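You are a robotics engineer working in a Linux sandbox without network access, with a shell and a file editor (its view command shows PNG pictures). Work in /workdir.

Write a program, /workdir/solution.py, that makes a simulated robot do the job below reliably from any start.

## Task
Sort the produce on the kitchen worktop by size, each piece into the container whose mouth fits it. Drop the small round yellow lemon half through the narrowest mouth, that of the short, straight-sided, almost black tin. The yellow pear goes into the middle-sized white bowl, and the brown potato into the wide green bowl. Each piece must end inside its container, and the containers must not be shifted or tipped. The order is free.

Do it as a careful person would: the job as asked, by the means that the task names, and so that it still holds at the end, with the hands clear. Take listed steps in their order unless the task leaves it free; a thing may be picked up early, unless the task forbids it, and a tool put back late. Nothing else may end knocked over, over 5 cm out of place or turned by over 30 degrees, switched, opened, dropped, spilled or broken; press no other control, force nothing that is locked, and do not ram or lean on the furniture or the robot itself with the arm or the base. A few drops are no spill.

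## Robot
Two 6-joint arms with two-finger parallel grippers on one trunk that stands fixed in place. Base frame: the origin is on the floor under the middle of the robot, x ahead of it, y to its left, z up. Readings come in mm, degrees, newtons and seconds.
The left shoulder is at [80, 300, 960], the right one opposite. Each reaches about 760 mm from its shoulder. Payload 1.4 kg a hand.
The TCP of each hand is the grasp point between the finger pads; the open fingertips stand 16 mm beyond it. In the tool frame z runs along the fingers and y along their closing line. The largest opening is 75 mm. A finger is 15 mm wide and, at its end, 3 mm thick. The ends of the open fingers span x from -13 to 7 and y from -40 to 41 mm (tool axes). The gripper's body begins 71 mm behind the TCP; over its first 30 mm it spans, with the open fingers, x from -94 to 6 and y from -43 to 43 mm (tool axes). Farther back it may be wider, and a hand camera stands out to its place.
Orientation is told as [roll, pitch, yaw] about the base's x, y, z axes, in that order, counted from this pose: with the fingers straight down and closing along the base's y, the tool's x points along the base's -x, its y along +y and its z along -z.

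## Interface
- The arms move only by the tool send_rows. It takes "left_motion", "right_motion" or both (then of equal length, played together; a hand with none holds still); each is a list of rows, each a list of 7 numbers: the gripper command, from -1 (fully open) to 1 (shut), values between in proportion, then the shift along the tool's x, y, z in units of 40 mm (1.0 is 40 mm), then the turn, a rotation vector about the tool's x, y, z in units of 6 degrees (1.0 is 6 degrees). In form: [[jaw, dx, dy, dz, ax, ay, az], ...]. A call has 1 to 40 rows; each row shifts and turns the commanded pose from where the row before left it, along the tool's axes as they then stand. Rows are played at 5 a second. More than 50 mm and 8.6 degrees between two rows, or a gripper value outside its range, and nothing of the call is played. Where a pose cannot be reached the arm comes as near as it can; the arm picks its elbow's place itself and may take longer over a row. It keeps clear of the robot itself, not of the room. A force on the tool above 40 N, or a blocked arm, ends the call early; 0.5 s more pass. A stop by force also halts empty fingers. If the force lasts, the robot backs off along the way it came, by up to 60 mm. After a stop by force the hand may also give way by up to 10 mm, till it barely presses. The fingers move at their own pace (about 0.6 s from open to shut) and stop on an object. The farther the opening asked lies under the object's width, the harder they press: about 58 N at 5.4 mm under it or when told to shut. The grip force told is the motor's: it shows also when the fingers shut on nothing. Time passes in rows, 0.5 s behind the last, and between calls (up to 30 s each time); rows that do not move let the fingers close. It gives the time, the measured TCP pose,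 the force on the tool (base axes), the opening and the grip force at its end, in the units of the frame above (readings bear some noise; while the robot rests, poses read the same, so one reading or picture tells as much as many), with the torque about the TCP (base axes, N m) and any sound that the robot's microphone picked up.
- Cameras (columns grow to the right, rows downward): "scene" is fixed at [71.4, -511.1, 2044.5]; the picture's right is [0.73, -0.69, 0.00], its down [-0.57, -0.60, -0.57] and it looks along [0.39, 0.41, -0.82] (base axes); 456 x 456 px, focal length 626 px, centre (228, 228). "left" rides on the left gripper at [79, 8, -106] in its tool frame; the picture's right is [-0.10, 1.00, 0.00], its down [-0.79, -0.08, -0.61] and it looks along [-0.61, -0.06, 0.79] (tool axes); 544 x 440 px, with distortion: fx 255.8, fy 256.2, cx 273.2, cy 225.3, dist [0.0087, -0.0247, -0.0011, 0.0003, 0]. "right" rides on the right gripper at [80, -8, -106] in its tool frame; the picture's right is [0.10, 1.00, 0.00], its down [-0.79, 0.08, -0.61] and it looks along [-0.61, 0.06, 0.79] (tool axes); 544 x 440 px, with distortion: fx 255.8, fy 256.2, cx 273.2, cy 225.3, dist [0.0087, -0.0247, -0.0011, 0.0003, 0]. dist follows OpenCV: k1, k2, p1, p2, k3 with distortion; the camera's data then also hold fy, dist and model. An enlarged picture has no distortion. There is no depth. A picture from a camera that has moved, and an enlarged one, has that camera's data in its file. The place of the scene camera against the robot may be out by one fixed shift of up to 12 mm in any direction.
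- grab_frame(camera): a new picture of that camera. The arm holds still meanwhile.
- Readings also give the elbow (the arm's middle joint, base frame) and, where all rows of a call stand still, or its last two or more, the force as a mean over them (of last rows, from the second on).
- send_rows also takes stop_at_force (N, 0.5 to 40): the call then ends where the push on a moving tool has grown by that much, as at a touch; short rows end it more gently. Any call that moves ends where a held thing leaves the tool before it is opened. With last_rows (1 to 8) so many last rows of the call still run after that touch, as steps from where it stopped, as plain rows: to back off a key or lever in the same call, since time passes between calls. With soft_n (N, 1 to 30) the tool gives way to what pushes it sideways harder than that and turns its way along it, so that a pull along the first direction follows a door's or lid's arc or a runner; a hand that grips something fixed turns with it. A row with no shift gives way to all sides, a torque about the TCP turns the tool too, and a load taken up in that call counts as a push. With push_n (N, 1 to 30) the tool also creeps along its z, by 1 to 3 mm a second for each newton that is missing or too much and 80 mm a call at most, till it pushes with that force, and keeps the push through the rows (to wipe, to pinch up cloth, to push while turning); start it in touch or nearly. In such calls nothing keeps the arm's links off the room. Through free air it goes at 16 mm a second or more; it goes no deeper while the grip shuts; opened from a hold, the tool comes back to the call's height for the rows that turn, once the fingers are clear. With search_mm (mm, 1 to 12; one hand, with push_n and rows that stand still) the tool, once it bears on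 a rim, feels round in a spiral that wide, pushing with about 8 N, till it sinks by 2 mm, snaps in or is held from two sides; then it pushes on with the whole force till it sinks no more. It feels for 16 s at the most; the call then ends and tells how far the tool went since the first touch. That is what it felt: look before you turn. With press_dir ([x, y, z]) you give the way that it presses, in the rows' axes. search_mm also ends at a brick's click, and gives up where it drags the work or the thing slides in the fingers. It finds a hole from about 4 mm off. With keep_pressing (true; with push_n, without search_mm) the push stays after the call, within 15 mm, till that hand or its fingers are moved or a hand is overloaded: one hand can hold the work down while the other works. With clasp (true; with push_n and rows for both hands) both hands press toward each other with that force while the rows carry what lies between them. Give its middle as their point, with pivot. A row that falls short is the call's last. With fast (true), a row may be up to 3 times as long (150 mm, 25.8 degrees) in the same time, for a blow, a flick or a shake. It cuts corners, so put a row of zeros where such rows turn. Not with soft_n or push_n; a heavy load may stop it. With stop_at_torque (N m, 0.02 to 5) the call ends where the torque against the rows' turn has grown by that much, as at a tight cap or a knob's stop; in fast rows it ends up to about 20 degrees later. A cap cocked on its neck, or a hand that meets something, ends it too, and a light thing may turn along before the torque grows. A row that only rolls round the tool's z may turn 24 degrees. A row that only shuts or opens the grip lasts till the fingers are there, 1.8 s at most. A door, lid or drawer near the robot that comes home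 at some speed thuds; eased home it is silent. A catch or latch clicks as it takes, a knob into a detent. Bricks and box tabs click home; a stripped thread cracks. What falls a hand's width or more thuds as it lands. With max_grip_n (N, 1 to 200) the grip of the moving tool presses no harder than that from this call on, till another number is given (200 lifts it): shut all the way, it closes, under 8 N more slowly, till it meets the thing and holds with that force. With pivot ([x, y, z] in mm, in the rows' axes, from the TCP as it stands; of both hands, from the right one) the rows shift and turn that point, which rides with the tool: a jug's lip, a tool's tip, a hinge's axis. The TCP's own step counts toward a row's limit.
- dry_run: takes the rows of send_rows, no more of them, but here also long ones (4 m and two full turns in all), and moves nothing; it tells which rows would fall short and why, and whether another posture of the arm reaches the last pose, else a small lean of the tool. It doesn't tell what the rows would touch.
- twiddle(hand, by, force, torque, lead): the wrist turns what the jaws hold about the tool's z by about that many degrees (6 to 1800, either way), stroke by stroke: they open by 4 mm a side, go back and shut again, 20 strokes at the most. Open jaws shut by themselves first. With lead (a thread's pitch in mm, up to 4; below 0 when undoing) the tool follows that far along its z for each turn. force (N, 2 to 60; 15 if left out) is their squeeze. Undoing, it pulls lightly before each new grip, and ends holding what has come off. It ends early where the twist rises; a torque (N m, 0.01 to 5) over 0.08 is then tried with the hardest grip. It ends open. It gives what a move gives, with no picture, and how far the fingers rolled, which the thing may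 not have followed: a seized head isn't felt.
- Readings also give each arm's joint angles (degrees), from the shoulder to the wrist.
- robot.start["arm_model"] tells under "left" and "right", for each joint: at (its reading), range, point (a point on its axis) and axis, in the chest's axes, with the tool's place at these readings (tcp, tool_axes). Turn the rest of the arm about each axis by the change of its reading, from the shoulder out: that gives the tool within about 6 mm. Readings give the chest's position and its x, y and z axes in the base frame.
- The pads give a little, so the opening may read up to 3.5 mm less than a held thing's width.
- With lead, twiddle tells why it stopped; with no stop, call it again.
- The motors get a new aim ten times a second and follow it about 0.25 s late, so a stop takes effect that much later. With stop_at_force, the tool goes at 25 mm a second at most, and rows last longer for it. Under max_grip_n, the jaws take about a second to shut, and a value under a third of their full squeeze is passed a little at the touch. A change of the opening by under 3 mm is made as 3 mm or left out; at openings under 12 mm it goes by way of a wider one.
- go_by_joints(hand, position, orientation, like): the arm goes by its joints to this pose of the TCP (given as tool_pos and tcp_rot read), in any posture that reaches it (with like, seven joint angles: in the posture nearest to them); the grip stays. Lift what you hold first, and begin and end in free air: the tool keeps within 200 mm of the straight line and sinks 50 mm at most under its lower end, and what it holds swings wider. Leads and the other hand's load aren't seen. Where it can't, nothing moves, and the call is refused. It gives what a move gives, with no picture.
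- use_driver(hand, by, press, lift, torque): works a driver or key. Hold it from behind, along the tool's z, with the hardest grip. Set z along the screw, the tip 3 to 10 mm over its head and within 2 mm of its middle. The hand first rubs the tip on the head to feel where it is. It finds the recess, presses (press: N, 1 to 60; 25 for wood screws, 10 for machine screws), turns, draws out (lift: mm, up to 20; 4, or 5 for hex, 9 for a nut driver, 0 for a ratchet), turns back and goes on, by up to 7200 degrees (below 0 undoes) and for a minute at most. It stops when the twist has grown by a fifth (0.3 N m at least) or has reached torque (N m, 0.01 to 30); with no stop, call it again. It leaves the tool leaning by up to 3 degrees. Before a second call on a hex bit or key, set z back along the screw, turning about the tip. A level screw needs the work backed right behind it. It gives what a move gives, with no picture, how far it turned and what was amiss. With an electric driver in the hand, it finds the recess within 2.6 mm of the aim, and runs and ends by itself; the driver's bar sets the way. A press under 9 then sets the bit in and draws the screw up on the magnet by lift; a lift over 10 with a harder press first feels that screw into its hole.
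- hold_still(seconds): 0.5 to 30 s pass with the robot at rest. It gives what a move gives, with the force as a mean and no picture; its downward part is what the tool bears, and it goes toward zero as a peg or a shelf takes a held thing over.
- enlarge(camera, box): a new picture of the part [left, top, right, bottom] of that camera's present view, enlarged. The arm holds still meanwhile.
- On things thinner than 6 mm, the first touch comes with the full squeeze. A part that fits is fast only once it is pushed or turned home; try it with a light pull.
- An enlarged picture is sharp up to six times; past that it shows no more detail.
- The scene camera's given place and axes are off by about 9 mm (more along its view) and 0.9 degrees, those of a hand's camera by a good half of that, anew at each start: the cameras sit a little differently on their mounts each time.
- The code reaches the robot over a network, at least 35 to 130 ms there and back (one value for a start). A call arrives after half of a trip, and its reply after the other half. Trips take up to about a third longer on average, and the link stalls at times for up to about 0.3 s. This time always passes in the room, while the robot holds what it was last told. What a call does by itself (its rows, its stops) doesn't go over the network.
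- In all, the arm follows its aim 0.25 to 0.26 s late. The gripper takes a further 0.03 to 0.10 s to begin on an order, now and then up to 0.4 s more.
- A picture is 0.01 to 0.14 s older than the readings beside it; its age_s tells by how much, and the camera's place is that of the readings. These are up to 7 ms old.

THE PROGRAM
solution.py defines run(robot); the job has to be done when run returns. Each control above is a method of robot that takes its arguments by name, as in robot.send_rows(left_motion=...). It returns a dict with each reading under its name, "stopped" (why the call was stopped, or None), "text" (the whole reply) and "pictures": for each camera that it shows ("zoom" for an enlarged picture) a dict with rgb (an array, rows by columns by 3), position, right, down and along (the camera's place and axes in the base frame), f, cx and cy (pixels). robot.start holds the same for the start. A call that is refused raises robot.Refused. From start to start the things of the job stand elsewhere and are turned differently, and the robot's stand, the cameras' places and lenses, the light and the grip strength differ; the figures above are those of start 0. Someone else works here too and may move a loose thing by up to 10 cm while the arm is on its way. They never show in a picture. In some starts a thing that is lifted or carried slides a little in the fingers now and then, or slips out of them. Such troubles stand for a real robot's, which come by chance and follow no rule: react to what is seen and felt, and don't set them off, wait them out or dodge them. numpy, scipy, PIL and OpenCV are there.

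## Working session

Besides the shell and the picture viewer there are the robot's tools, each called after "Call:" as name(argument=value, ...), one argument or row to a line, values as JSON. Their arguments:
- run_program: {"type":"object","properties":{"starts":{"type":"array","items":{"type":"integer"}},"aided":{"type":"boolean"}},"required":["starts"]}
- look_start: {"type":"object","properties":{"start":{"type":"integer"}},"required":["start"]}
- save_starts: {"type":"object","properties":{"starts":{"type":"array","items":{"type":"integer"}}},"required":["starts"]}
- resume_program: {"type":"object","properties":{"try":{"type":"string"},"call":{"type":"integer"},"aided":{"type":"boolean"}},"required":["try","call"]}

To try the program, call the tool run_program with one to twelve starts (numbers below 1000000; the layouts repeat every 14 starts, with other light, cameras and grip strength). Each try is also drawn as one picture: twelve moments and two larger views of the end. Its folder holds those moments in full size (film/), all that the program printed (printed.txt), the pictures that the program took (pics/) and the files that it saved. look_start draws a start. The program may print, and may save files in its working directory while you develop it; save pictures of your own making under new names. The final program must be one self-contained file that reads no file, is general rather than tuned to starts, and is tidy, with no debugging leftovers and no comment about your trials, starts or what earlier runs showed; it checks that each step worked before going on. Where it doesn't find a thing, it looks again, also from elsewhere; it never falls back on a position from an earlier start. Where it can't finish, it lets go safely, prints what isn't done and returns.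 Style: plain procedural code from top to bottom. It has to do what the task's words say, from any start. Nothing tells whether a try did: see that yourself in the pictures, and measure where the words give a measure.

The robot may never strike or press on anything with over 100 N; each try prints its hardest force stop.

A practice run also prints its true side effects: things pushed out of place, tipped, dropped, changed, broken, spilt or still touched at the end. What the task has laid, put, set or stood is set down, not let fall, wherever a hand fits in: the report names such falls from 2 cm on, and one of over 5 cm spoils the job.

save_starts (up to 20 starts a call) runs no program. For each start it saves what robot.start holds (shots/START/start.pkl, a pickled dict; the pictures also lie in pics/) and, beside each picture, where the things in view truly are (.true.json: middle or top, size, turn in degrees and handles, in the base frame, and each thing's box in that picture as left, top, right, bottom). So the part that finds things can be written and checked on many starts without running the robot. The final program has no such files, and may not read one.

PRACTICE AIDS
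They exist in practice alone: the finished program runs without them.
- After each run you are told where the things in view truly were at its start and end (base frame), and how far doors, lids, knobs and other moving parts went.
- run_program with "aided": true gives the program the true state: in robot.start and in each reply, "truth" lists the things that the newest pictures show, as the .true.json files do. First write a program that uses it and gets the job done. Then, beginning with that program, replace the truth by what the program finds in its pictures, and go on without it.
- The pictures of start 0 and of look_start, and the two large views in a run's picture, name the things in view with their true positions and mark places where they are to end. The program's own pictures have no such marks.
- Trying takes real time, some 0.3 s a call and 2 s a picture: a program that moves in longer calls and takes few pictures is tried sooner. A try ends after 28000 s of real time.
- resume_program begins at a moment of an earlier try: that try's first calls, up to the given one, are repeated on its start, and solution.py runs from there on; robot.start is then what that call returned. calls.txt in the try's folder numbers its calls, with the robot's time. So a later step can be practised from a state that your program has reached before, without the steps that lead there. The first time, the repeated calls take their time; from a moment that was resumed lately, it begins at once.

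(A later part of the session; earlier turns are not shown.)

```bash
cd /workdir && cat dev/p2.py
```

```text
# ---------------------------------------------------------------- pictures

def make_view(picture):
    """An undistorted picture with its pinhole camera and its brightness and colour channels for edge finding."""
    rgb, focal = np.ascontiguousarray(picture["rgb"], np.uint8), picture["f"]
    if picture.get("dist") is not None:
        pinhole = np.array([[focal, 0, picture["cx"]], [0, focal, picture["cy"]], [0, 0, 1]])
        lens = pinhole.copy()
        lens[1, 1] = picture.get("fy", focal)
        rgb = cv2.undistort(rgb, lens, np.array(picture["dist"], float), None, pinhole)
    smooth = cv2.GaussianBlur(rgb.astype(np.float32), (0, 0), .8)
    red, green, blue = np.moveaxis(np.log(smooth + 25), 2, 0)
    axes = Rotation.from_matrix(np.c_[picture["right"], picture["down"], picture["along"]]).as_matrix()
    return {"rgb": smooth, "channels": np.dstack([.4 * red + .4 * green + .2 * blue, 3 * (red - green), green - blue]),
            "size": np.array(rgb.shape[1::-1]), "f": focal, "centre": np.array([picture["cx"], picture["cy"]]) - .5,
            "eye": np.array(picture["position"], float), "axes": axes}


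def depth_of(view, points):
    return (points - view["eye"]) @ view["axes"][:, 2]


def project(view, points):
    local = (points - view["eye"]) @ view["axes"]
    return view["centre"] + view["f"] * local[..., :2] / np.maximum(local[..., 2:], 5)


def pixel_rate(view, points, directions):
    """Pixels along the given picture directions for each mm that the points move in the base frame."""
    local = (points - view["eye"]) @ view["axes"]
    rate = np.c_[directions, -(directions * local[:, :2]).sum(1) / local[:, 2]] * view["f"] / local[:, 2:]
    return rate @ view["axes"].T


def sample(image, pixels):
    """Values at a two-dimensional array of pixels."""
    pixels = pixels.astype(np.float32)
    return np.concatenate([cv2.remap(image, part[..., 0], part[..., 1], cv2.INTER_LINEAR,
                                     borderMode=cv2.BORDER_REPLICATE)
                           for part in np.array_split(pixels, len(pixels) // 30000 + 1)])


def paint(mask, pixels, border=5):
    hull = cv2.convexHull(np.clip(pixels, -9000, 9000).round().astype(np.int32))
    cv2.fillConvexPoly(mask, hull, 1)
    cv2.polylines(mask, [hull], True, 1, border)


def in_sight(view, mask, pixels):
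    index = np.clip(pixels, 0, view["size"] - 1).round().astype(int)
    return ((pixels > 4) & (pixels < view["size"] - 5)).all(-1) & (mask[index[..., 1], index[..., 0]] == 0)


def find_edges(view, pixels, normals, reach, colour=None):
    """Offset along each normal to the likeliest edge within reach, and how clear that edge is, from 0 to 1."""
    offsets = np.arange(-np.ceil(reach) - 1, np.ceil(reach) + 1.1, .5)
    line = pixels[:, None] + normals[:, None] * offsets[:, None]
    aside = 1.5 * (normals[:, ::-1] * [1, -1])[:, None]
    strips = [sample(view["channels"], line + side * aside) for side in (-1, 0, 1)]
    profile = sum(strips) / 3
    slope = length(profile[:, 2:] - profile[:, :-2])
    before, peak, after = slope[:, :-2], slope[:, 1:-1], slope[:, 2:]
    offsets, line = offsets[2:-2], line[:, 2:-2]
    across = length(strips[2] - strips[0])[:, 2:-2] / 3
    clear = ramp(peak - 1.5 * across, .005, .035) * (peak >= before) * (peak >= after)
    merit = clear * peak / (peak + .08) * np.exp(-.8 * (offsets / reach) ** 2)
    if colour:
        within = sample(view["colours"][colour], line - 2.5 * normals[:, None])
        merit *= .3 + within
        if colour != "brown":
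            merit *= 1.4 - sample(view["colours"][colour], line + 2.5 * normals[:, None])
    best = np.arange(len(pixels)), merit.argmax(1)
    fraction = .25 * (before - after)[best] / np.minimum((before - 2 * peak + after)[best], -1e-6)
    return offsets[best[1]] + np.clip(fraction, -.5, .5), clear[best]


def robust_step(rates, misses, weights, scales, information, pull):
    """One least-squares step with a prior, in which misses beyond their scale count less and less."""
    step = np.zeros(rates.shape[1])
    for _ in range(5):
        weighted = rates.T * (weights / (1 + ((misses - rates @ step) / scales) ** 2) ** 2)
        total = information + weighted @ rates
        step = np.linalg.solve(total, weighted @ misses + information @ pull)
    return step, total


# ---------------------------------------------------------------- the robot in the pictures

def finger_edges(hand, opening):
    edges = FINGER_EDGES + np.array([-1, 1])[:, None, None] * [0, (opening - FULL_OPENING) / 2, 0]
    return edges if hand == "right" else edges[::-1] * [1, -1, 1]


def finger_outline(view, edges):
    counts = (8, 3, 1, 5, 10, 3, 6)
    segment = np.repeat(range(len(counts)), counts)
    part = np.concatenate([(np.arange(count) + .5) / count for count in counts])[:, None]
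    points = edges[:, segment] * (1 - part) + edges[:, segment + 1] * part
    along = unit(np.diff(project(view, edges), axis=1))[:, segment]
    normals = along[..., ::-1] * [1, -1] * np.array([-1, 1])[:, None, None]
    return points.reshape(-1, 3), normals.reshape(-1, 2)


def calibrate_mount(job, hand, picture):
    """Find where the camera sits on the hand from the outline of the fingers; the best fit so far is kept."""
    view = make_view(picture)
    position, axes = read_pose(job, hand)
    given_eye, given_axes = axes.T @ (view["eye"] - position), axes.T @ view["axes"]
    view.update(eye=given_eye, axes=given_axes)
    edges = finger_edges(hand, read_opening(job, hand))
    points, normals = finger_outline(view, edges)
    shifts = grid(np.arange(-18, 19, 1.2), np.arange(-18, 19, 1.2), np.arange(-18, 19, 2.)) @ given_axes.T
    pixels = project(view, points - shifts[:, None])
    brightness = np.log(view["rgb"].max(2) + 25)
    contrast = sample(brightness, pixels + 3 * normals) - sample(brightness, pixels - 3 * normals)
    view["eye"] = given_eye + shifts[np.tanh(contrast / .4).mean(1).argmax()]
    information = np.diag(np.repeat([4.5, .3], 3) ** -2)
    for reach in (5, 4, 3, 2, 2, 2):
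        points, normals = finger_outline(view, edges)
        misses, clear = find_edges(view, project(view, points), normals, reach)
        rate = pixel_rate(view, points, normals)
        rates = -np.c_[rate, np.radians(np.cross(points - view["eye"], rate))]
        pull = np.r_[given_eye - view["eye"], to_vector(given_axes @ view["axes"].T)]
        step, _ = robust_step(rates, misses, 2 * clear, reach / 2, information, pull)
        view.update(eye=view["eye"] + step[:3], axes=from_vector(step[3:]) @ view["axes"])
    match = np.mean(clear * (np.abs(misses) < .8))
    if hand not in job["mount"] or match > job["mount"][hand]["match"]:
        job["mount"][hand] = {"eye": view["eye"], "axes": view["axes"], "match": match}


def robot_mask(job, view):
    """Pixels in which the robot may hide the things."""
    mask = np.zeros(view["size"][::-1], np.uint8)
    for hand in HANDS if view["camera"] == "scene" else (view["camera"],):
        position, axes = true_pose(job, hand)
        opening = read_opening(job, hand)
        parts = [finger_points(side, opening) for side in (-1, 1)] + [grid((-94, 7), (-55, 55), (-62, -90))]
        for part in parts:
            paint(mask, project(view, part @ axes.T + position), 9)
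        if view["camera"] == "scene":
            links = arm_points(hand, nearest_joints(hand, read_pose(job, hand)))
            palm, camera, motor = position + axes @ [-44, 0, -100], position + axes @ [90, 0, -120], -75 * axes[:, 0]
            for start, end, radius in ((links[0], links[1], 42), (links[1], links[2], 48), (links[2], links[3], 52),
                                       (links[3], links[3] + motor, 40), (links[3], palm, 36), (palm, camera, 16)):
                paint(mask, project(view, np.vstack([start + radius * sphere(60), end + radius * sphere(60)])))
    return mask


# ---------------------------------------------------------------- the things in the pictures

def aim(view, state):
    """Put the view's camera where the state says that it is."""
    position, axes = view["carrier"] = corrected(view["given"], state[CARRIER[view["camera"]]])
    view.update(eye=position + axes @ view["mount"]["eye"], axes=axes @ view["mount"]["axes"])


def colour_maps(job, view):
    """How well each pixel fits each colour, with the worktop's wood as the reference for light and colour cast."""
    red, green, blue = np.moveaxis(np.log(view["rgb"] + 15), 2, 0)
    tones = np.dstack([red - green, green - blue, green])
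    wooden = (np.abs(tones - [.42, .9, 4.7]) < [.16, .5, .6]).all(2) & (view["mask"] == 0)
    around = np.zeros(wooden.shape, np.uint8)
    for name in job["stance"]:
        paint(around, project(view, ring(130, job["state"][WORKTOP]) + thing_pose(job, name)[0] * [1, 1, 0]))
    if (wooden & (around > 0)).sum() > 4000:
        job["wood"][view["camera"]] = np.median(tones[wooden & (around > 0)], 0)
    elif view["camera"] not in job["wood"]:
        job["wood"][view["camera"]] = np.median(tones[wooden], 0) if wooden.sum() > 500 else np.array([.4, .85, 4.75])
    redder, yellower, lighter = np.moveaxis(tones - job["wood"][view["camera"]], 2, 0)
    warm = ramp(redder, -.5, -.38) * ramp(yellower, -.5, -.25)
    maps = {"green": ramp(redder, -.25, -.45) * ramp(yellower - redder, -.4, -.1),
            "yellow": warm * ramp(redder - .05 * yellower, -.11, -.16) * ramp(lighter, -.35, 0),
            "produce": warm * ramp(yellower, -.25, -.05) * ramp(lighter + yellower, -.5, -.25),
            "flesh": ramp(redder, -.55, -.45) * ramp(yellower, .25, .05) * ramp(lighter, .2, .35),
            "white": ramp(yellower, -.2, -.45) * ramp(lighter, -.45, -.1) * ramp(redder, -.6, -.45),
            "dark": ramp(lighter + yellower, -.6, -.95) * ramp(lighter, 0, -.3) * ramp(redder, -.55, -.42),
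            "brown": ramp(redder - .05 * yellower, -.17, -.11) * ramp(lighter + yellower, -.9, -.5)}
    maps["cut lemon"] = np.maximum(maps["yellow"], maps["flesh"])
    return {colour: values.astype(np.float32) for colour, values in maps.items()}


def colour_of(view, name, pose):
    cut_shows = name == "lemon half" and (view["eye"] - pose[0]) @ pose[1][:, 2] < 0
    return "cut lemon" if cut_shows else COLOURS[name]


def prepare_view(job, camera, picture):
    view = make_view(picture)
    if camera == "scene":
        view.update(camera=camera, given=(view["eye"], view["axes"]), mount={"eye": np.zeros(3), "axes": np.eye(3)})
    else:
        view.update(camera=camera, given=read_pose(job, camera), mount=job["mount"][camera])
    aim(view, job["state"])
    view["mask"] = robot_mask(job, view)
    view["colours"] = colour_maps(job, view)
    return view


def outline(view, name, points, count=64):
    """Evenly spaced places on a thing's outline: their points on the thing, their pixels and outward normals."""
    pixels = project(view, points)
    hull = cv2.convexHull(pixels.astype(np.float32), returnPoints=False).ravel()
    hull = np.r_[hull, hull[0]]
    sides = np.diff(pixels[hull], axis=0)
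    run = np.r_[0, np.cumsum(length(sides))]
    marks = (np.arange(count) + .5) * run[-1] / count
    side = np.searchsorted(run, marks) - 1
    if name == "pear":  # the hull spans the hollow of its neck
        on_skin = length(np.diff(points[hull], axis=0))[side] < 22
        marks, side = marks[on_skin], side[on_skin]
    places = np.stack([np.interp(marks, run, points[hull, axis]) for axis in range(3)], 1)
    return places, project(view, places), unit(sides[side][:, ::-1] * [1, -1])


def standing(job):
    return [name for name in job["stance"] if name not in job["inside"] and name != job["held"]]


def hiding_mask(job, view, name, position, state=None):
    """Pixels in which the robot or a nearer thing hides a thing at this position."""
    mask = view["mask"].copy()
    for other in job["stance"]:
        points = thing_points(job, other, state)
        nearer = length((points.mean(0) - view["eye"])[:2]) < length((position - view["eye"])[:2])
        if other == name or depth_of(view, points).max() < 15:
            continue
        if other in job["inside"]:
            points = points[points[:, 2] > thing_points(job, job["inside"][other], state)[:, 2].max()]
            nearer |= job["inside"][other] == name
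        if name == job["held"] and other == GOALS[name]:
            nearer = position[2] - rest_height(name, job["stance"][name]) < points[:, 2].max()
        if (nearer or other == job["held"]) and len(points):
            paint(mask, project(view, points))
    return mask


def visible_outline(job, view, name, points, state=None):
    """The part of a thing's outline that is in sight, and its share of the whole."""
    if depth_of(view, points).min() < 20:
        return None, 0
    places, pixels, normals = outline(view, name, points)
    seen = in_sight(view, hiding_mask(job, view, name, points.mean(0), state), pixels)
    return ((places[seen], pixels[seen], normals[seen]), seen.mean()) if seen.sum() >= 10 else (None, 0)


def measure_outline(view, name, pose, contour, reach):
    """Misses between an outline and edges within reach, their rates for the thing's shift and turn, and the fit."""
    places, pixels, normals = contour
    rate = pixel_rate(view, places, normals)
    scale = length(rate)
    slack = max(1., scale.mean() * {"potato": 2.6, "pear": 1.8}.get(name, 1.2))
    reach = max(reach * scale.mean(), 1.5 * slack, 2)
    colour = colour_of(view, name, pose)
    misses, clear = find_edges(view, pixels, normals, reach, colour)
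    inner = pixels - normals * (scale * np.array([4, 8, 14])[:, None] + 1)[..., None]
    coloured = sample(view["colours"][colour], inner).mean()
    return {"misses": misses, "weights": .4 * clear / slack ** 2, "scales": np.full(len(misses), reach / 1.5),
            "rates": np.c_[rate, np.radians(np.cross(places - pose[0], rate))], "growth": scale,
            "match": np.mean(clear * ramp(np.abs(misses), 1.5 * slack, .75 * slack)) * ramp(coloured, .15, .45)}


def rough_state(job, view):
    """Search the states that the filter allows for the one that lays the outlines best on their colours."""
    parts = {}
    for name in standing(job):
        contour, _ = visible_outline(job, view, name, thing_points(job, name))
        if contour and name != "potato":
            parts[name] = [values[::2] for values in contour]
    if not parts:
        return job["state"].copy()
    root = np.linalg.cholesky(job["cov"])
    rates = {name: np.stack([state_rates(view, name, places, pixel_rate(view, places, np.tile(way, (len(places), 1))))
                             for way in np.eye(2)], 1) @ root for name, (places, _, _) in parts.items()}
    stacked = np.vstack(list(rates.values())).reshape(-1, STATE_SIZE)
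    spread = np.sqrt((stacked ** 2).sum(1).mean())
    if spread < 2:
        return job["state"].copy()
    modes = np.linalg.svd(stacked, full_matrices=False)[2][:8].T
    mean, cov = np.zeros(8), 1.5 * np.eye(8)
    for blur in np.maximum(1.5, spread * np.array([.4, .3, .2, .13, .08])):
        trials = job["random"].multivariate_normal(mean, cov, 1200)
        merit = -.003 * (trials ** 2).sum(1) * len(stacked) / 2
        for name, (_, pixels, normals) in parts.items():
            moved = pixels + np.moveaxis(rates[name] @ modes @ trials.T, 2, 0)
            colour = cv2.GaussianBlur(view["colours"][colour_of(view, name, thing_pose(job, name))], (0, 0), blur)
            merit += (sample(colour, moved - 1.3 * blur * normals)
                      - sample(colour, moved + 1.3 * blur * normals)).sum(1)
        best = trials[np.argsort(merit)[-40:]]
        mean, cov = best.mean(0), 1.5 * np.cov(best.T)
    return job["state"] + root @ modes @ mean


def state_rates(view, name, places, rates):
    """Spread the rates for a thing's own pose over the whole state."""
    position, axes = view["carrier"]
    full = np.zeros((len(places), STATE_SIZE))
    full[:, SLOT[name].start:SLOT[name].start + rates.shape[1]] = rates
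    full[:, CARRIER[view["camera"]]] = -np.c_[rates[:, :3] @ axes,
                                              np.radians(np.cross(places - position, rates[:, :3])) @ axes]
    return full


def fit_state(job, view, state, used):
    """Iterated Kalman update from the outlines of the used things, each of which may be a little too large or small.

    Returns the state, its covariance and, for each thing in sight, the fit and the visible share of its outline.
    """
    information = total = block_diag(np.linalg.inv(job["cov"]), np.eye(len(NAMES)) / SIZE_SPREAD ** 2)
    fits = {}
    for reach in (5, 5, 4, 3, 2, 0, 0, 0):
        aim(view, state)
        rows, fits = [], {}
        for name in standing(job):
            contour, share = visible_outline(job, view, name, thing_points(job, name, state), state)
            if contour:
                found = measure_outline(view, name, thing_pose(job, name, state), contour, reach)
                fits[name] = found["match"], share
                if name in used:
                    growth = np.outer(found["growth"], [other == name for other in NAMES])
                    rates = state_rates(view, name, contour[0], found["rates"][:, [0, 1, 2, 5]])
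                    rows.append((np.c_[rates, growth], found["misses"], found["weights"], found["scales"]))
        if not rows:
            aim(view, job["state"])
            return job["state"], job["cov"], fits
        pull = np.r_[job["state"] - state, np.zeros(len(NAMES))]
        step, total = robust_step(*map(np.concatenate, zip(*rows)), information, pull)
        state = state + step[:STATE_SIZE]
    aim(view, state)
    cov = np.linalg.inv(total)[:STATE_SIZE, :STATE_SIZE]
    return state, (cov + cov.T) / 2, fits


# ---------------------------------------------------------------- searching for a thing

def usual_stances(name):
    return [turn("z", yaw) for yaw in range(0, 180, 15)] if name == "potato" else [np.eye(3)]


def toppled_stances(name):
    """How a fallen piece may lie, or lean on something."""
    tilts = {"pear": (108, 75, 40), "lemon half": (180, 147, 111, 70, 45)}.get(name, ())
    step = 20 if name == "pear" else 30
    return [turn("yz", [tilt, yaw]) for tilt in tilts for yaw in range(0, 1 if tilt == 180 else 360, step)]


def plausibility(job, name, pose):
    """A find counts for less the farther it lies from the other things."""
    others = [length(thing_pose(job, other)[0] - pose[0]) for other in standing(job) if other != name]
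    return 1 - .25 * ramp(min(others, default=0), 220, 450)


def rest_height(name, stance):
    return -(SHAPES[name] @ stance[2]).min()


def likely_spots(job, view, name, colour):
    """Free spots of the worktop near the robot at which the picture has the thing's colour."""
    spots = grid(np.arange(100, 1000, 4.), np.arange(-1100, 1100, 4.), [job["state"][WORKTOP]])
    spots = spots[np.minimum(*(length(spots - HIP[hand]) for hand in HANDS)) < 880]
    for other in standing(job):
        if other != name:
            spots = spots[length((spots - thing_pose(job, other)[0])[:, :2]) > 55]
    pixels = project(view, spots + UP * np.ptp(SHAPES[name][:, 2]) * (.35 if name in GOALS else .8))
    coloured = sample(cv2.GaussianBlur(view["colours"][colour], (0, 0), 3), pixels[:, None])[:, 0] > .4
    return spots[in_sight(view, view["mask"], pixels) & (depth_of(view, spots) > 90) & coloured]


def rate_spots(view, name, stance, spots, slopes, mask):
    """How well the thing's outline fits the picture at each of some neighbouring spots."""
    positions = spots + UP * rest_height(name, stance)
    pose = positions.mean(0), stance
    places, _, normals = outline(view, name, placed(SHAPES[name], pose), 36)
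    pixels = project(view, places + (positions - pose[0])[:, None])
    along_x, along_y = sample(slopes[0], pixels), sample(slopes[1], pixels)
    outward = length(along_x * normals[:, :1] + along_y * normals[:, 1:])
    across = length(along_x * normals[:, 1:] - along_y * normals[:, :1])
    merit = (outward - across) / (outward + across + .03)
    margin = normals * (1 + 5 * view["f"] / depth_of(view, spots.mean(0)))
    colour = colour_of(view, name, pose)
    merit *= .2 + .8 * sample(view["colours"][colour], pixels - margin)
    if colour != "brown":
        merit *= 1 - .7 * sample(view["colours"][COLOURS[name]], pixels + margin)
    if colour == "cut lemon":
        merit *= .4 + .6 * sample(view["colours"]["flesh"], project(view, positions[:, None]))
    seen = in_sight(view, mask, pixels)
    return (merit * seen).sum(1) / np.maximum(seen.sum(1), .75 * len(places))


def polish(job, view, name, pose, spreads):
    """Fit one thing's pose, known within the spreads of its shift and turn, to a picture. Returns it and its merit."""
    position, stance = pose
    information = np.diag(np.array(spreads, float) ** -2)
    change, merit = np.zeros(6), 0
    for reach in (6, 5, 4, 3, 2, 0, 0):
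        pose = position + change[:3], from_vector(change[3:]) @ stance
        contour, share = visible_outline(job, view, name, placed(SHAPES[name], pose))
        if not contour:
            return pose, 0
        found = measure_outline(view, name, pose, contour, reach * view["f"] / depth_of(view, pose[0]))
        merit = found["match"] * ramp(share, .1, .6)
        change += robust_step(found["rates"], found["misses"], found["weights"], found["scales"],
                              information, -change)[0]
    return pose, merit


def search_stances(job, view, name, stances, colour, tilting):
    """Look all over the worktop for a thing in about one of these stances. Returns its likeliest pose and the merit."""
    spots = likely_spots(job, view, name, colour)
    best = None, 0
    if not len(spots):
        return best
    blur = 1.3 * max(1, view["f"] / np.median(depth_of(view, spots)))
    blurred = cv2.GaussianBlur(view["channels"], (0, 0), blur) * np.float32(blur / 5.2)
    slopes = [cv2.Sobel(blurred, -1, 1, 0), cv2.Sobel(blurred, -1, 0, 1)]
    size = 160 if view["camera"] == "scene" else 60
    tiles = np.floor(spots[:, 0] / size) * 1000 + np.floor(spots[:, 1] / size)
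    rated, tried = [], []
    for tile in (spots[tiles == number] for number in np.unique(tiles)):
        mask = hiding_mask(job, view, name, tile.mean(0))
        for stance in stances:
            merit = rate_spots(view, name, stance, tile, slopes, mask)
            rated.append((merit.max(), tile[merit.argmax()] + UP * rest_height(name, stance), stance))
    spreads = 30, 30, 2 + 3 * job["cov"][WORKTOP, WORKTOP] ** .5, tilting, tilting, 30
    for _, position, stance in sorted(rated, key=lambda entry: -entry[0]):
        if len(tried) < 10 and sum(length(position - other) < 35 for other in tried) < 3:
            tried.append(position)
            pose, merit = polish(job, view, name, (position, stance), spreads)
            best = max(best, (pose, merit * plausibility(job, name, pose)), key=lambda entry: entry[1])
    return best


def search(job, view, name):
    """A thing's likeliest pose and its merit: as it usually stands or, if it may have been upset, toppled."""
    pose, merit = search_stances(job, view, name, usual_stances(name), COLOURS[name], .01)
    if name in job["upset"] and merit < TOPPLED_TRUST:
        colour = "cut lemon" if name == "lemon half" else COLOURS[name]
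        toppled_pose, toppled_merit = search_stances(job, view, name, toppled_stances(name), colour, 12)
        if TOPPLED_TRUST * toppled_merit > merit:
            return toppled_pose, TOPPLED_TRUST * toppled_merit
    return pose, merit


def put(job, name, pose, spread, resting=True):
    """Enter a thing in the filter anew. The height of a resting thing is tied to the worktop's."""
    slot, cov = SLOT[name], job["cov"]
    job["stance"][name] = pose[1]
    job["state"][slot] = np.r_[pose[0], 0]
    cov[slot, :] = cov[:, slot] = 0
    if resting:
        height = slot.start + 2
        job["state"][height] = job["state"][WORKTOP] + rest_height(name, pose[1])
        cov[height, :] = cov[WORKTOP, :]
        cov[:, height] = cov[:, WORKTOP]
    cov[slot, slot] += np.diag(np.square(spread))


# ---------------------------------------------------------------- looking

def missing(job):
    return [name for name in NAMES if name not in job["stance"]]


def follow_hand(job):
    """Keep the held piece's entry where the hand has it."""
    if job["held"]:
        put(job, job["held"], combine(true_pose(job, job["hand"]), job["grip"]), (1, 1, 1, 1), resting=False)


def allow_for_drift(job, camera):
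    """Things creep a little between looks, and a hand's pose error changes with its posture, most with its roll."""
    drift = np.zeros(STATE_SIZE)
    for name in standing(job):
        drift[SLOT[name]] = (.7, .7, .1, 1) if name in GOALS else (.4, .4, .1, 0)
    if camera in HANDS:
        pose = read_pose(job, camera)
        last = job["last look"].get(camera, pose)
        shift, twist = relative(last, pose)
        roll = nearest_joints(camera, pose)[5] - nearest_joints(camera, last)[5]
        change = min(2, .03 + length(shift) / 250 + length(to_vector(twist)) / 40) + (roll / 18) ** 2
        drift[CARRIER[camera]] = np.repeat([1.5, .5], 3) * change ** .5
        job["last look"][camera] = pose
    job["cov"] = job["cov"] + np.diag(drift ** 2)


def pose_inside(job, piece):
    return thing_pose(job, GOALS[piece])[0] + UP * (FLOOR + rest_height(piece, np.eye(3))), np.eye(3)


def colour_inside(job, view, piece):
    """How much produce shows in the mouth of the piece's container, as a share of what the piece would show there."""
    container = GOALS[piece]
    if container not in view["seen"]:
        return 0
    foot = thing_pose(job, container)[0]
    height, radius = PROFILES[container][-1]
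    mouth, body = np.zeros((2,) + view["mask"].shape, np.uint8)
    paint(mouth, project(view, foot + ring(radius - WALL - 1, height)), 1)
    paint(body, project(view, placed(.9 * SHAPES[piece], pose_inside(job, piece))), 1)
    in_view = (mouth > 0) & (hiding_mask(job, view, container, foot - radius * unit(foot - view["eye"])) == 0)
    return view["colours"]["produce"][in_view].sum() / max((mouth & body).sum(), mouth.sum() / 15, 1)


def take_in(job, camera, picture):
    """Update the filter from a picture. Returns the view; its "seen" names the things whose outlines fit."""
    allow_for_drift(job, camera)
    follow_hand(job)
    view = prepare_view(job, camera, picture)
    start = rough_state(job, view)
    state, cov, fits = fit_state(job, view, start, standing(job))
    view["seen"] = [name for name, (match, _) in fits.items() if match > FITS]
    if len(view["seen"]) < len(fits):
        state, cov, fits = fit_state(job, view, start, view["seen"])
    job.update(state=state, cov=cov)
    view["mask"] = robot_mask(job, view)
    follow_hand(job)
    doubtful = [name for name, (match, share) in fits.items() if match < FOUND and share > .3]
    for name in doubtful + missing(job):
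        pose, merit = search(job, view, name)
        if merit > FOUND and (name not in view["seen"] or merit > fits[name][0] + .15):
            put(job, name, pose, (25, 25, .7, 20))
            view["colours"] = colour_maps(job, view)
            start = job["state"].copy()
            start[SLOT[name]][:3] = pose[0]
            job["state"], job["cov"], _ = fit_state(job, view, start, [name])
            view["seen"].append(name)
    return view


def look(job, camera):
    return take_in(job, camera, job["robot"].grab_frame(camera=camera)["pictures"][camera])


def look_closely(job, names, margin):
    """An enlarged scene picture of the named things and what lies within the margin round them."""
    view = prepare_view(job, "scene", job["robot"].start["pictures"]["scene"])
    pixels = project(view, np.vstack([thing_points(job, name).mean(0) + margin * sphere(40) for name in names]))
    low, high = pixels.min(0), pixels.max(0)
    half = view["size"] * np.clip(((high - low) / view["size"]).max(), .2, 1) / 2
    middle = np.clip((low + high) / 2, half, view["size"] - half)
    box = np.r_[middle - half, middle + half].round().astype(int).tolist()
    return take_in(job, "scene", job["robot"].enlarge(camera="scene", box=box)["pictures"]["zoom"])
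```

```bash
cd /workdir && cat dev/p1.py dev/p3.py; cat dev/build.sh
```

```text
"""Sort a pear, a lemon half and a potato into the containers whose mouths fit them.

The things are found by fitting their outlines in the pictures of all cameras. One Kalman filter holds their places
and the pose errors of the scene camera and of both hands. Grasps and releases are planned against a model of the
gripper, so that it keeps off the containers and the worktop. Units are mm, degrees and newtons, in the base frame.
"""
import cv2
import numpy as np
from scipy.linalg import block_diag
from scipy.spatial import cKDTree
from scipy.spatial.transform import Rotation

# ---------------------------------------------------------------- the job and its things

GOALS = {"pear": "white bowl", "lemon half": "tin", "potato": "green bowl"}
NAMES = ("green bowl", "pear", "lemon half", "white bowl", "tin", "potato")
COLOURS = {"green bowl": "green", "pear": "yellow", "lemon half": "yellow",
           "white bowl": "white", "tin": "dark", "potato": "brown"}

# Round things as (height, radius): containers from their foot, pieces from the middle of their widest part.
PROFILES = {
    "green bowl": [(0, 34), (6, 34.5), (12, 42), (22, 54), (35, 60.5), (48, 64), (61, 69.5)],
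    "white bowl": [(0, 29), (6, 30.5), (12, 37.5), (22, 46), (35, 51.5), (50, 55.3), (66, 60)],
    "tin": [(0, 40.7), (60, 44.2)],
    "pear": [(-33, 11.5), (-30, 19.5), (-25, 25.6), (-18, 30.3), (-9, 33.8), (0, 34.8), (9, 33.6), (19, 28.7),
             (29, 22.6), (39, 18.7), (49, 16), (59, 13.6), (64, 10.4), (66.3, 7.6)],
    "lemon half": [(32.3 * np.sin(a), 32.3 * np.cos(a)) for a in np.linspace(0, 1.5, 12)],
}
POTATO_HALF_SIZE = (46, 32, 26.5)
WEIGHTS = {"pear": 2., "lemon half": .65, "potato": 1.8}
SIZE_SPREAD = .5
WALL = 5
FLOOR = 6
FITS, FOUND = .5, .68  # share of an outline that must fit to keep track of a thing, and to accept a new find
TOPPLED_TRUST = .85
WORKTOP_HEIGHT, WORKTOP_SPREAD = 910, 25  # a usual worktop; the pictures tell the true height

# ---------------------------------------------------------------- the robot

HANDS = ("left", "right")
HIP = {"left": np.array([60., 300, 960]), "right": np.array([60., -300, 960])}  # first axis, at shoulder height
SHOULDER_OFFSET, UPPER_ARM, FOREARM, WRIST = 20, 264, np.hypot(245, 60), 74
STRAIGHT_ELBOW, LEAST_BEND = np.degrees(np.arctan2(60, 245)), 9
WRIST_TO_TCP = np.array([44, 0, 166.3])
JOINT_FRICTION = np.array([.18, .65, .42, .48, .3, .25])  # how far each joint trails its command
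JOINT_GIVE = np.array([.041, .041, .041, .33, .33, .33])  # how far it yields to 1 N on a lever of 1 mm per degree
FULL_OPENING = 75
GRIP_FORCE = 18
NARROWEST_HOLD = 48
RELEASE_GAP = 10
RIM_CLEARANCE, OVER_RIM = 5, 14
UP = np.array([0., 0, 1])
FINGERS_DOWN = np.diag([-1., 1, -1])

# Outline of the right hand's open fingers in its tool frame. The left hand is its mirror image.
FINGER_EDGES = np.array([
    [(-40, -38.7, -28), (-11.3, -37.2, 5.5), (1.6, -37.2, 15.6), (8.2, -38.5, 15.7), (8.7, -43.8, -14.5),
     (8.3, -59.5, -51), (5.9, -61.3, -69.2), (-35.6, -61.8, -68.8)],
    [(-52.2, 39.4, -42.5), (-11.3, 37.2, 5.5), (1.6, 37.2, 15.6), (8.2, 38.5, 15.7), (8.7, 43.8, -14.5),
     (8.7, 60.7, -54.9), (8.7, 60.7, -62.5), (-39.5, 60.5, -62.6)]])

# The filter's state: shift and turn of each camera's carrier, the worktop's height, each thing's place and yaw.
CARRIER = {name: slice(6 * i, 6 * i + 6) for i, name in enumerate(("scene",) + HANDS)}
WORKTOP = 18
SLOT = {name: slice(19 + 4 * i, 23 + 4 * i) for i, name in enumerate(NAMES)}
STATE_SIZE = 19 + 4 * len(NAMES)


# ---------------------------------------------------------------- geometry

def turn(axes, angles):
    return Rotation.from_euler(axes, angles, degrees=True).as_matrix()


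def from_vector(vector):
    return Rotation.from_rotvec(vector, degrees=True).as_matrix()


def to_vector(matrix):
    return Rotation.from_matrix(matrix).as_rotvec(degrees=True)


def length(vectors):
    return np.linalg.norm(vectors, axis=-1)


def unit(vectors):
    return vectors / (length(vectors)[..., None] + 1e-9)


def ramp(value, zero_at, one_at):
    return np.clip((value - zero_at) / (one_at - zero_at), 0, 1)


def combine(frame, pose):
    return frame[0] + frame[1] @ pose[0], frame[1] @ pose[1]


def relative(frame, pose):
    return frame[1].T @ (pose[0] - frame[0]), frame[1].T @ pose[1]


def shifted(pose, shift):
    return pose[0] + shift, pose[1]


def placed(points, pose):
    return points @ pose[1].T + pose[0]


def grid(*axes):
    return np.stack(np.meshgrid(*axes, indexing="ij"), -1).reshape(-1, len(axes))


def ring(radius, height, count=40):
    angles = np.arange(count) * 2 * np.pi / count
    return np.c_[radius * np.cos(angles), radius * np.sin(angles), np.full(count, height)]


def sphere(count):
    index = np.arange(count) + .5
    height, angle = 1 - 2 * index / count, index * np.pi * (3 - 5 ** .5)
    radius = np.sqrt(1 - height ** 2)
    return np.c_[radius * np.cos(angle), radius * np.sin(angle), height]


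def surface_points(name):
    if name in PROFILES:
        return np.vstack([ring(radius, height) for height, radius in PROFILES[name]])
    points = sphere(700)
    bluntness = (np.abs(points[:, 0]) ** 2.8 + length(points[:, 1:]) ** 2.8) ** (1 / 2.8)
    return points / bluntness[:, None] * POTATO_HALF_SIZE


def skin_points(name):
    """Dense points on all that the gripper could touch of a thing: with inner walls, and the pear's stalk."""
    if name not in PROFILES:
        return surface_points(name)
    heights, radii = np.array(PROFILES[name]).T
    rings = [ring(np.interp(height, heights, radii) - inset, height, 120)
             for height in np.linspace(heights[0], heights[-1], 30) for inset in ((0,) if name in GOALS else (0, WALL))]
    return np.vstack(rings + [ring(6, heights[-1] + rise, 8) for rise in (5, 10, 15) if name == "pear"])


def finger_points(side, opening):
    along = np.arange(16., -66, -3)
    thickness = np.interp(-along, (-16, 14.5, 53), (2.5, 6.5, 23))
    back = np.interp(-along, (-16, -5.5, 65), (1, -12, -72))
    edges = ((8.7, 0), (8.7, .5), (8.7, 1), ((back + 8.7) / 2, 1), (back, .1))
    return np.vstack([np.c_[x + 0 * along, side * (opening / 2 + part * thickness), along] for x, part in edges])


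def gripper_points(opening):
    """The fingers, the body and the camera on its strut, in the tool frame."""
    return np.vstack([finger_points(-1, opening), finger_points(1, opening),
                      grid((7, -20, -45, -70, -94), range(-54, 55, 12), (-65,)), grid((7,), (-40, 0, 40), (-80, -100)),
                      grid(range(0, 80, 12), (-8, 8), (-120,)), grid((78, 102), (-20, 0, 20), (-107, -133))])


SHAPES = {name: surface_points(name) for name in NAMES}
SKINS = {name: cKDTree(skin_points(name)) for name in NAMES}


def new_job(robot):
    state = np.zeros(STATE_SIZE)
    state[WORKTOP] = WORKTOP_HEIGHT
    spread = np.ones(STATE_SIZE)
    spread[WORKTOP] = WORKTOP_SPREAD
    spread[CARRIER["scene"]] = 8, 8, 10, .6, .6, .6
    for hand in HANDS:
        spread[CARRIER[hand]] = 3.5, 3.5, 3.5, 2, 2, 3.5
    job = {"robot": robot, "readings": robot.start, "state": state, "cov": np.diag(spread ** 2),
           "random": np.random.default_rng(0), "stance": {}, "wood": {}, "mount": {}, "last look": {},
           "hand": None, "held": None, "grip": None, "inside": {}, "upset": set(),
           "opening": dict.fromkeys(HANDS, FULL_OPENING), "weight": dict.fromkeys(HANDS, 0.)}
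    job["command"] = {hand: read_pose(job, hand) for hand in HANDS}
    return job


def thing_pose(job, name, state=None):
    values = (job["state"] if state is None else state)[SLOT[name]]
    return values[:3].copy(), turn("z", values[3]) @ job["stance"][name]


def thing_points(job, name, state=None):
    position, axes = thing_pose(job, name, state)
    return SHAPES[name] @ axes.T + position


# ---------------------------------------------------------------- kinematics

def tool_axes(heading, tilt, lean=0, roll=0):
    """Axes of a tool that is tilted from straight down toward a heading."""
    return turn("z", heading) @ turn("YXZ", [-tilt, lean, roll]) @ FINGERS_DOWN


def other_hand(hand):
    return HANDS[1 - HANDS.index(hand)]


def level(heading):
    return turn("z", heading)[:, 0]


def bearing(hand, point):
    return np.degrees(np.arctan2(point[1] - HIP[hand][1], point[0] - HIP[hand][0]))


def arm_points(hand, joints):
    """Shoulder, elbow and the two wrist joints."""
    swing, shoulder, elbow, wrist = joints[:4]
    outward = level(swing)
    points = [HIP[hand] + SHOULDER_OFFSET * outward]
    for size, angle in ((UPPER_ARM, shoulder), (FOREARM, shoulder + elbow - STRAIGHT_ELBOW),
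                        (WRIST, shoulder + elbow + wrist)):
        points.append(points[-1] + size * (np.sin(np.radians(angle)) * outward + np.cos(np.radians(angle)) * UP))
    return np.array(points)


def pose_of_joints(hand, joints):
    axes = tool_axes(joints[0], 180 - joints[1:4].sum(), joints[4], joints[5])
    return arm_points(hand, joints)[-1] + axes @ WRIST_TO_TCP, axes


def levers(hand, joints):
    """How far the fingers rise for one degree of each joint."""
    heights = [pose_of_joints(hand, joints + nudge)[0][2] for nudge in np.eye(6)]
    return heights - pose_of_joints(hand, joints)[0][2]


def nearest_joints(hand, pose, least_bend=0):
    """Joint angles for a pose, without regard to their limits; beyond reach the elbow keeps its least bend."""
    position, axes = pose
    centre = position - axes @ WRIST_TO_TCP
    swing = bearing(hand, centre)
    local = turn("z", -swing) @ axes @ FINGERS_DOWN
    tilt = -np.arctan2(local[0, 2], local[2, 2])
    lean, roll = -np.arcsin(np.clip(local[1, 2], -1, 1)), np.arctan2(local[1, 0], local[1, 1])
    out = length((centre - HIP[hand])[:2]) - SHOULDER_OFFSET - WRIST * np.sin(tilt)
    rise = centre[2] - HIP[hand][2] + WRIST * np.cos(tilt)
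    cosine = (out ** 2 + rise ** 2 - UPPER_ARM ** 2 - FOREARM ** 2) / (2 * UPPER_ARM * FOREARM)
    bend = max(np.arccos(np.clip(cosine, -1, 1)), np.radians(least_bend))
    shoulder = np.arctan2(out, rise) - np.arctan2(FOREARM * np.sin(bend), UPPER_ARM + FOREARM * np.cos(bend))
    elbow = bend + np.radians(STRAIGHT_ELBOW)
    return np.r_[swing, np.degrees([shoulder, elbow, np.pi - tilt - shoulder - elbow, lean, roll])]


def within_limits(joints, spare=0):
    low = np.array([-120, -60, STRAIGHT_ELBOW + LEAST_BEND, -86, -80, -115]) + spare
    high = np.array([120, 110, 165, 86, 80, 115]) - spare / 3
    return np.clip(joints, low, high)


def read_pose(job, hand):
    readings = job["readings"]
    return np.array(readings[hand + "_tool_pos"], float), turn("xyz", readings[hand + "_tcp_rot"]) @ FINGERS_DOWN


def read_opening(job, hand):
    return job["readings"][hand + "_gripper_width"]


def corrected(pose, error):
    return pose[0] + pose[1] @ error[:3], pose[1] @ from_vector(error[3:])


def true_pose(job, hand):
    return corrected(read_pose(job, hand), job["state"][CARRIER[hand]])


def joints_for(job, hand, pose):
    """The joint readings at which the tool truly has this pose."""
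    error = job["state"][CARRIER[hand]]
    axes = pose[1] @ from_vector(error[3:]).T
    return nearest_joints(hand, (pose[0] - axes @ error[:3], axes), LEAST_BEND)


def in_reach(job, hand, pose, spare=4):
    joints = joints_for(job, hand, pose)
    return np.array_equal(joints, within_limits(joints, spare))


def tilted_into_reach(job, hand, pose):
    """The pose, with the tool tilted outward as far as the arm needs to reach it."""
    across = level(bearing(hand, pose[0]) - 90)
    poses = ((pose[0], from_vector(across * tilt) @ pose[1]) for tilt in range(0, 60, 2))
    return next((tilted for tilted in poses if in_reach(job, hand, tilted, 2)), pose)


# ---------------------------------------------------------------- motion

def straight_line(start, end, step):
    shift, twist = end[0] - start[0], to_vector(start[1].T @ end[1])
    count = int(max(length(shift) / step, length(twist) / (step / 5))) + 1
    return [(start[0] + shift * part, start[1] @ from_vector(twist * part)) for part in np.arange(1, count + 1) / count]


def play(job, hand, commands, **options):
    """Send commanded poses as rows. Returns whether they were played without a stop."""
    jaw = float(1 - 2 * job["opening"][hand] / FULL_OPENING)
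    for first in range(0, len(commands), 40):
        rows = []
        position, axes = job["command"][hand]
        for next_position, next_axes in commands[first:first + 40]:
            shift, twist = axes.T @ (next_position - position), to_vector(axes.T @ next_axes)
            rows.append([jaw] + (shift / 40).tolist() + (twist / 6).tolist())
            position, axes = next_position, next_axes
        try:
            job["readings"] = job["robot"].send_rows(**{hand + "_motion": rows}, **options)
        except job["robot"].Refused:
            return False
        if job["readings"]["stopped"]:
            job["command"][hand] = read_pose(job, hand)
            return False
        fell_short = "out of reach" in job["readings"]["text"]
        job["command"][hand] = position, read_pose(job, hand)[1] if fell_short else axes
    return True


def move(job, hand, poses, step):
    """Take the tool through true poses on straight lines, leading each joint by its friction and its sag.

    Returns whether it got there. A small miss in height corrects the load's weight, a large one the command.
    """
    path = [true_pose(job, hand)]
    for pose in poses:
        path += straight_line(path[-1], pose, step)
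    joints = nearest_joints(hand, read_pose(job, hand))
    uplift = job["weight"][hand] * JOINT_GIVE
    lead = nearest_joints(hand, job["command"][hand]) - uplift * levers(hand, joints) - joints
    commands = [job["command"][hand]]
    for pose in path[1:]:
        wanted = within_limits(joints_for(job, hand, pose))
        lead = np.clip(lead + 4 * (wanted - joints), -JOINT_FRICTION, JOINT_FRICTION)
        joints = wanted
        commands += straight_line(commands[-1], pose_of_joints(hand, joints + lead + uplift * levers(hand, joints)), 40)
    if not play(job, hand, commands[1:] + commands[-1:]):
        return False
    wanted, reached = pose_of_joints(hand, joints), read_pose(job, hand)
    miss = wanted[0] - reached[0]
    if max(length(miss), 4 * length(to_vector(wanted[1].T @ reached[1]))) > (20 if job["held"] else 9):
        joints = nearest_joints(hand, reached)
        job["command"][hand] = pose_of_joints(hand, joints + lead + uplift * levers(hand, joints))
    else:
        job["weight"][hand] += (.5 if job["held"] else .2) * miss[2] / (JOINT_GIVE @ levers(hand, joints) ** 2)
    return length(miss) < 20


def trim_height(job, hand, height, below, above):
    """Nudge the elbow, the joint that sticks least, until the tool is within these distances of a height."""
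    for _ in range(4):
        too_low = height - true_pose(job, hand)[0][2]
        if -above <= too_low <= below:
            break
        joints = nearest_joints(hand, job["command"][hand])
        joints[2] += np.clip(too_low, -8, 8) / levers(hand, joints)[2]
        if not play(job, hand, [pose_of_joints(hand, joints)]):
            return False
    return True


def press_down(job, hand, force):
    """Lower the command by as much as the soft joints yield to this force on the fingertips."""
    joints = nearest_joints(hand, job["command"][hand])
    lowered = pose_of_joints(hand, joints - force * JOINT_GIVE * levers(hand, joints))
    return play(job, hand, straight_line(job["command"][hand], lowered, 8))


def set_opening(job, hand, opening):
    job["opening"][hand] = min(opening, FULL_OPENING)
    play(job, hand, [job["command"][hand]] * 4, max_grip_n=GRIP_FORCE)
    return read_opening(job, hand)


# ---------------------------------------------------------------- planning

def gaps(job, points, names):
    """For each set of points, its distance from the named things, up to 25 mm."""
    distances = [np.full(points.shape[:-1], 25.)]
    for name in names:
        position, axes = thing_pose(job, name)
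        distances.append(SKINS[name].query((points - position) @ axes, distance_upper_bound=25)[0])
    return np.min(distances, 0).min(-1)


def others(job, piece):
    return [name for name in job["stance"] if name != piece]


def height_over_worktop(job, points):
    return points[..., 2].min(-1) - job["state"][WORKTOP]


def top_of(job, name):
    return thing_points(job, name)[:, 2].max()


def load_points(job):
    return placed(SHAPES[job["held"]][::3], job["grip"]) if job["held"] else np.empty((0, 3))


def way_out(job, points, names, heading, slants):
    """The direction, up and back against the heading, in which the points keep farthest off the named things."""
    ways = np.array([-tool_axes(heading + aside, slant)[:, 2] for aside in (0, -40, 40) for slant in slants])
    distances = np.arange(4, 90, 6)
    along = gaps(job, points + ways[:, None, None] * distances[:, None, None], names)
    lack = (np.minimum(along - np.minimum(4 + distances / 4, 9), 0) ** 2).sum(1)
    return ways[np.argmin(lack + 2 * np.arange(len(ways)))]


def release_tilt(job, hand, container):
    """The least tilt with which a hand reaches over the container's mouth, or None."""
    foot = thing_pose(job, container)[0]
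    heading = bearing(hand, foot)
    over = np.r_[foot[:2], top_of(job, container) + 45] - 25 * level(heading)
    return next((tilt for tilt in range(30, 92, 2) if in_reach(job, hand, (over, tool_axes(heading, tilt)))), None)


def lies_flat(job, piece):
    """Whether the piece is widest right at the worktop, so that only the very fingertips get there."""
    return rest_height(piece, job["stance"][piece]) < 12


def grip_point(job, piece):
    """Where the piece's middle belongs in the tool frame."""
    return np.array((5, 0, 12) if lies_flat(job, piece) else (-2, 0, 5))


def long_axis(job, piece):
    return thing_pose(job, piece)[1][:, 0 if piece == "potato" else 2]


def grasp_pose(job, piece, axes):
    """Where the tool stands to have the piece's widest part between its pads, with the fingertips off the worktop."""
    pose = thing_pose(job, piece)[0] - axes @ grip_point(job, piece), axes
    fingers = np.vstack([finger_points(side, FULL_OPENING) for side in (-1, 1)])
    return shifted(pose, UP * max(0, -height_over_worktop(job, placed(fingers, pose))))


def grasp_choices(job, piece):
    """Hands and tool axes to take the piece with, the best first: tilted as the release will be, and straight on."""
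    middle, axis = thing_pose(job, piece)[0], long_axis(job, piece)
    choices = []
    for hand in HANDS:
        last_tilt = release_tilt(job, hand, GOALS[piece])
        if not last_tilt:
            continue
        straight = bearing(hand, middle)
        if abs(axis[2]) > .94:
            headings = [(straight + aside, 0) for aside in range(-90, 91, 10)]
        else:
            along = np.degrees(np.arctan2(axis[1], axis[0]))
            skews = np.linspace(-1, 1, 9) * (36 if piece == "pear" else 20)
            headings = [(along + end + skew, skew) for end in (0, 180) for skew in skews]
        for heading, skew in headings:
            aside = (heading - straight + 180) % 360 - 180
            for tilt, lean in grid(range(0, 66, 4), (0, -10, 10, -20, 20)):
                cost = last_tilt + abs(tilt - max(last_tilt + 6, 40)) + .3 * abs(aside) + 2 * (abs(skew) + abs(lean))
                choices.append((cost, hand, heading, tilt, lean))
    return sorted(choices)


def plan_grasp(job, piece):
    """The best grasp that is within reach and keeps the gripper off the worktop and the other things, or None."""
    gripper = gripper_points(FULL_OPENING)
    for margin in (8, 3):
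        for _, hand, heading, tilt, lean in grasp_choices(job, piece):
            pose = grasp_pose(job, piece, from_vector(lean * level(heading)) @ tool_axes(heading, tilt))
            points = placed(gripper, pose)
            body = points[gripper[:, 2] < -60]
            if (length(relative(pose, thing_pose(job, piece))[0] - grip_point(job, piece)) < 8
                    and height_over_worktop(job, body) > 8 and in_reach(job, hand, pose)
                    and gaps(job, body, [piece]) > 3 and gaps(job, points, others(job, piece)) > margin):
                slant = max(tilt - 20, 10)
                way = way_out(job, points, others(job, piece), heading, (slant, slant + 15, slant - 15))
                return {"hand": hand, "heading": heading, "axes": pose[1], "way": way,
                        "middle": thing_pose(job, piece)[0], "skew": abs(long_axis(job, piece) @ pose[1][:, 1])}
    return None


def plan_descent(job, heading, tilt, short):
    """How low the held piece gets, this far short of its container's middle, with the gripper off the rim; or None."""
    hand, piece = job["hand"], job["held"]
    container = GOALS[piece]
    foot, axes = thing_pose(job, container)[0], tool_axes(heading, tilt)
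    load = load_points(job) @ axes.T
    bottom = np.r_[(load.min(0) + load.max(0))[:2] / 2, load[:, 2].min()]
    falls = np.arange(top_of(job, container) - foot[2] - FLOOR + OVER_RIM, 0, -1.5)
    positions = foot - short * level(heading) + np.outer(FLOOR + falls, UP) - bottom
    over = positions[0] - 6 * level(heading), axes
    if not in_reach(job, hand, over):
        return None
    points = positions[:, None] + gripper_points(min(read_opening(job, hand) + RELEASE_GAP, FULL_OPENING)) @ axes.T
    neighbours = [name for name in others(job, piece) if name != container]
    free = ((gaps(job, points, [container]) > RIM_CLEARANCE) & (gaps(job, points, neighbours) > 8)
            & (height_over_worktop(job, points) > 8) & (gaps(job, positions[:, None] + load, [container]) > 2))
    lowest = np.append(free, False).argmin() - 1
    if lowest < 0 or not in_reach(job, hand, (positions[lowest], axes)):
        return None
    leaning = np.degrees(np.arccos(min(1, axes[2] @ job["taken"][1][2])))
    return {"cost": falls[lowest] + .4 * leaning + .4 * short, "over": over, "down": (positions[lowest], axes)}


def plan_release(job):
    """The descent that ends with the piece lowest and most upright in its container, or None."""
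    piece = job["held"]
    container = GOALS[piece]
    room = PROFILES[container][-1][1] - WALL - length(SHAPES[piece][:, :2]).max()
    for aside in (0, -12, 12, -25, 25):
        heading = bearing(job["hand"], thing_pose(job, container)[0]) + aside
        plans = [plan_descent(job, heading, tilt, 0) or plan_descent(job, heading, tilt, room / 2.2)
                 for tilt in range(24, 92, 3)]
        if any(plans):
            return min(filter(None, plans), key=lambda plan: plan["cost"])
    return None


def plan_route(job, hand, goal):
    """Poses that lead to the goal, over the things as low as they allow."""
    start = true_pose(job, hand)
    points = np.vstack([gripper_points(read_opening(job, hand))[::2], load_points(job)])
    routes = []
    for rise in (None, 0, 15, 30, 50, 80, 120):
        route = [goal]
        if rise is not None:
            height = max(start[0][2], goal[0][2]) + rise
            route = [tilted_into_reach(job, hand, (np.r_[end[0][:2], height], end[1])) for end in (start, goal)] + route
        path = [start]
        for pose in route:
            path += straight_line(path[-1], pose, 8)
        swept = np.array([placed(points, pose) for pose in path])
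        along = np.minimum(gaps(job, swept, others(job, job["held"])), height_over_worktop(job, swept))
        if along.min() >= min(10 if job["held"] else 20, along[0] - 1, along[-1] - 1):
            return route
        routes.append((along.min(), route))
    return max(routes, key=lambda entry: entry[0])[1]


cd /workdir; cat dev/p1.py dev/p2.py dev/p3.py dev/p4.py > solution.py; [ -n "$1" ] && [ "$1" != dbg ] && cat dev/$1.py >> solution.py; [ -n "$1" ] && cat dev/dbg.py >> solution.py; python3 -c "import ast;ast.parse(open('solution.py').read())"; wc -l solution.py
```

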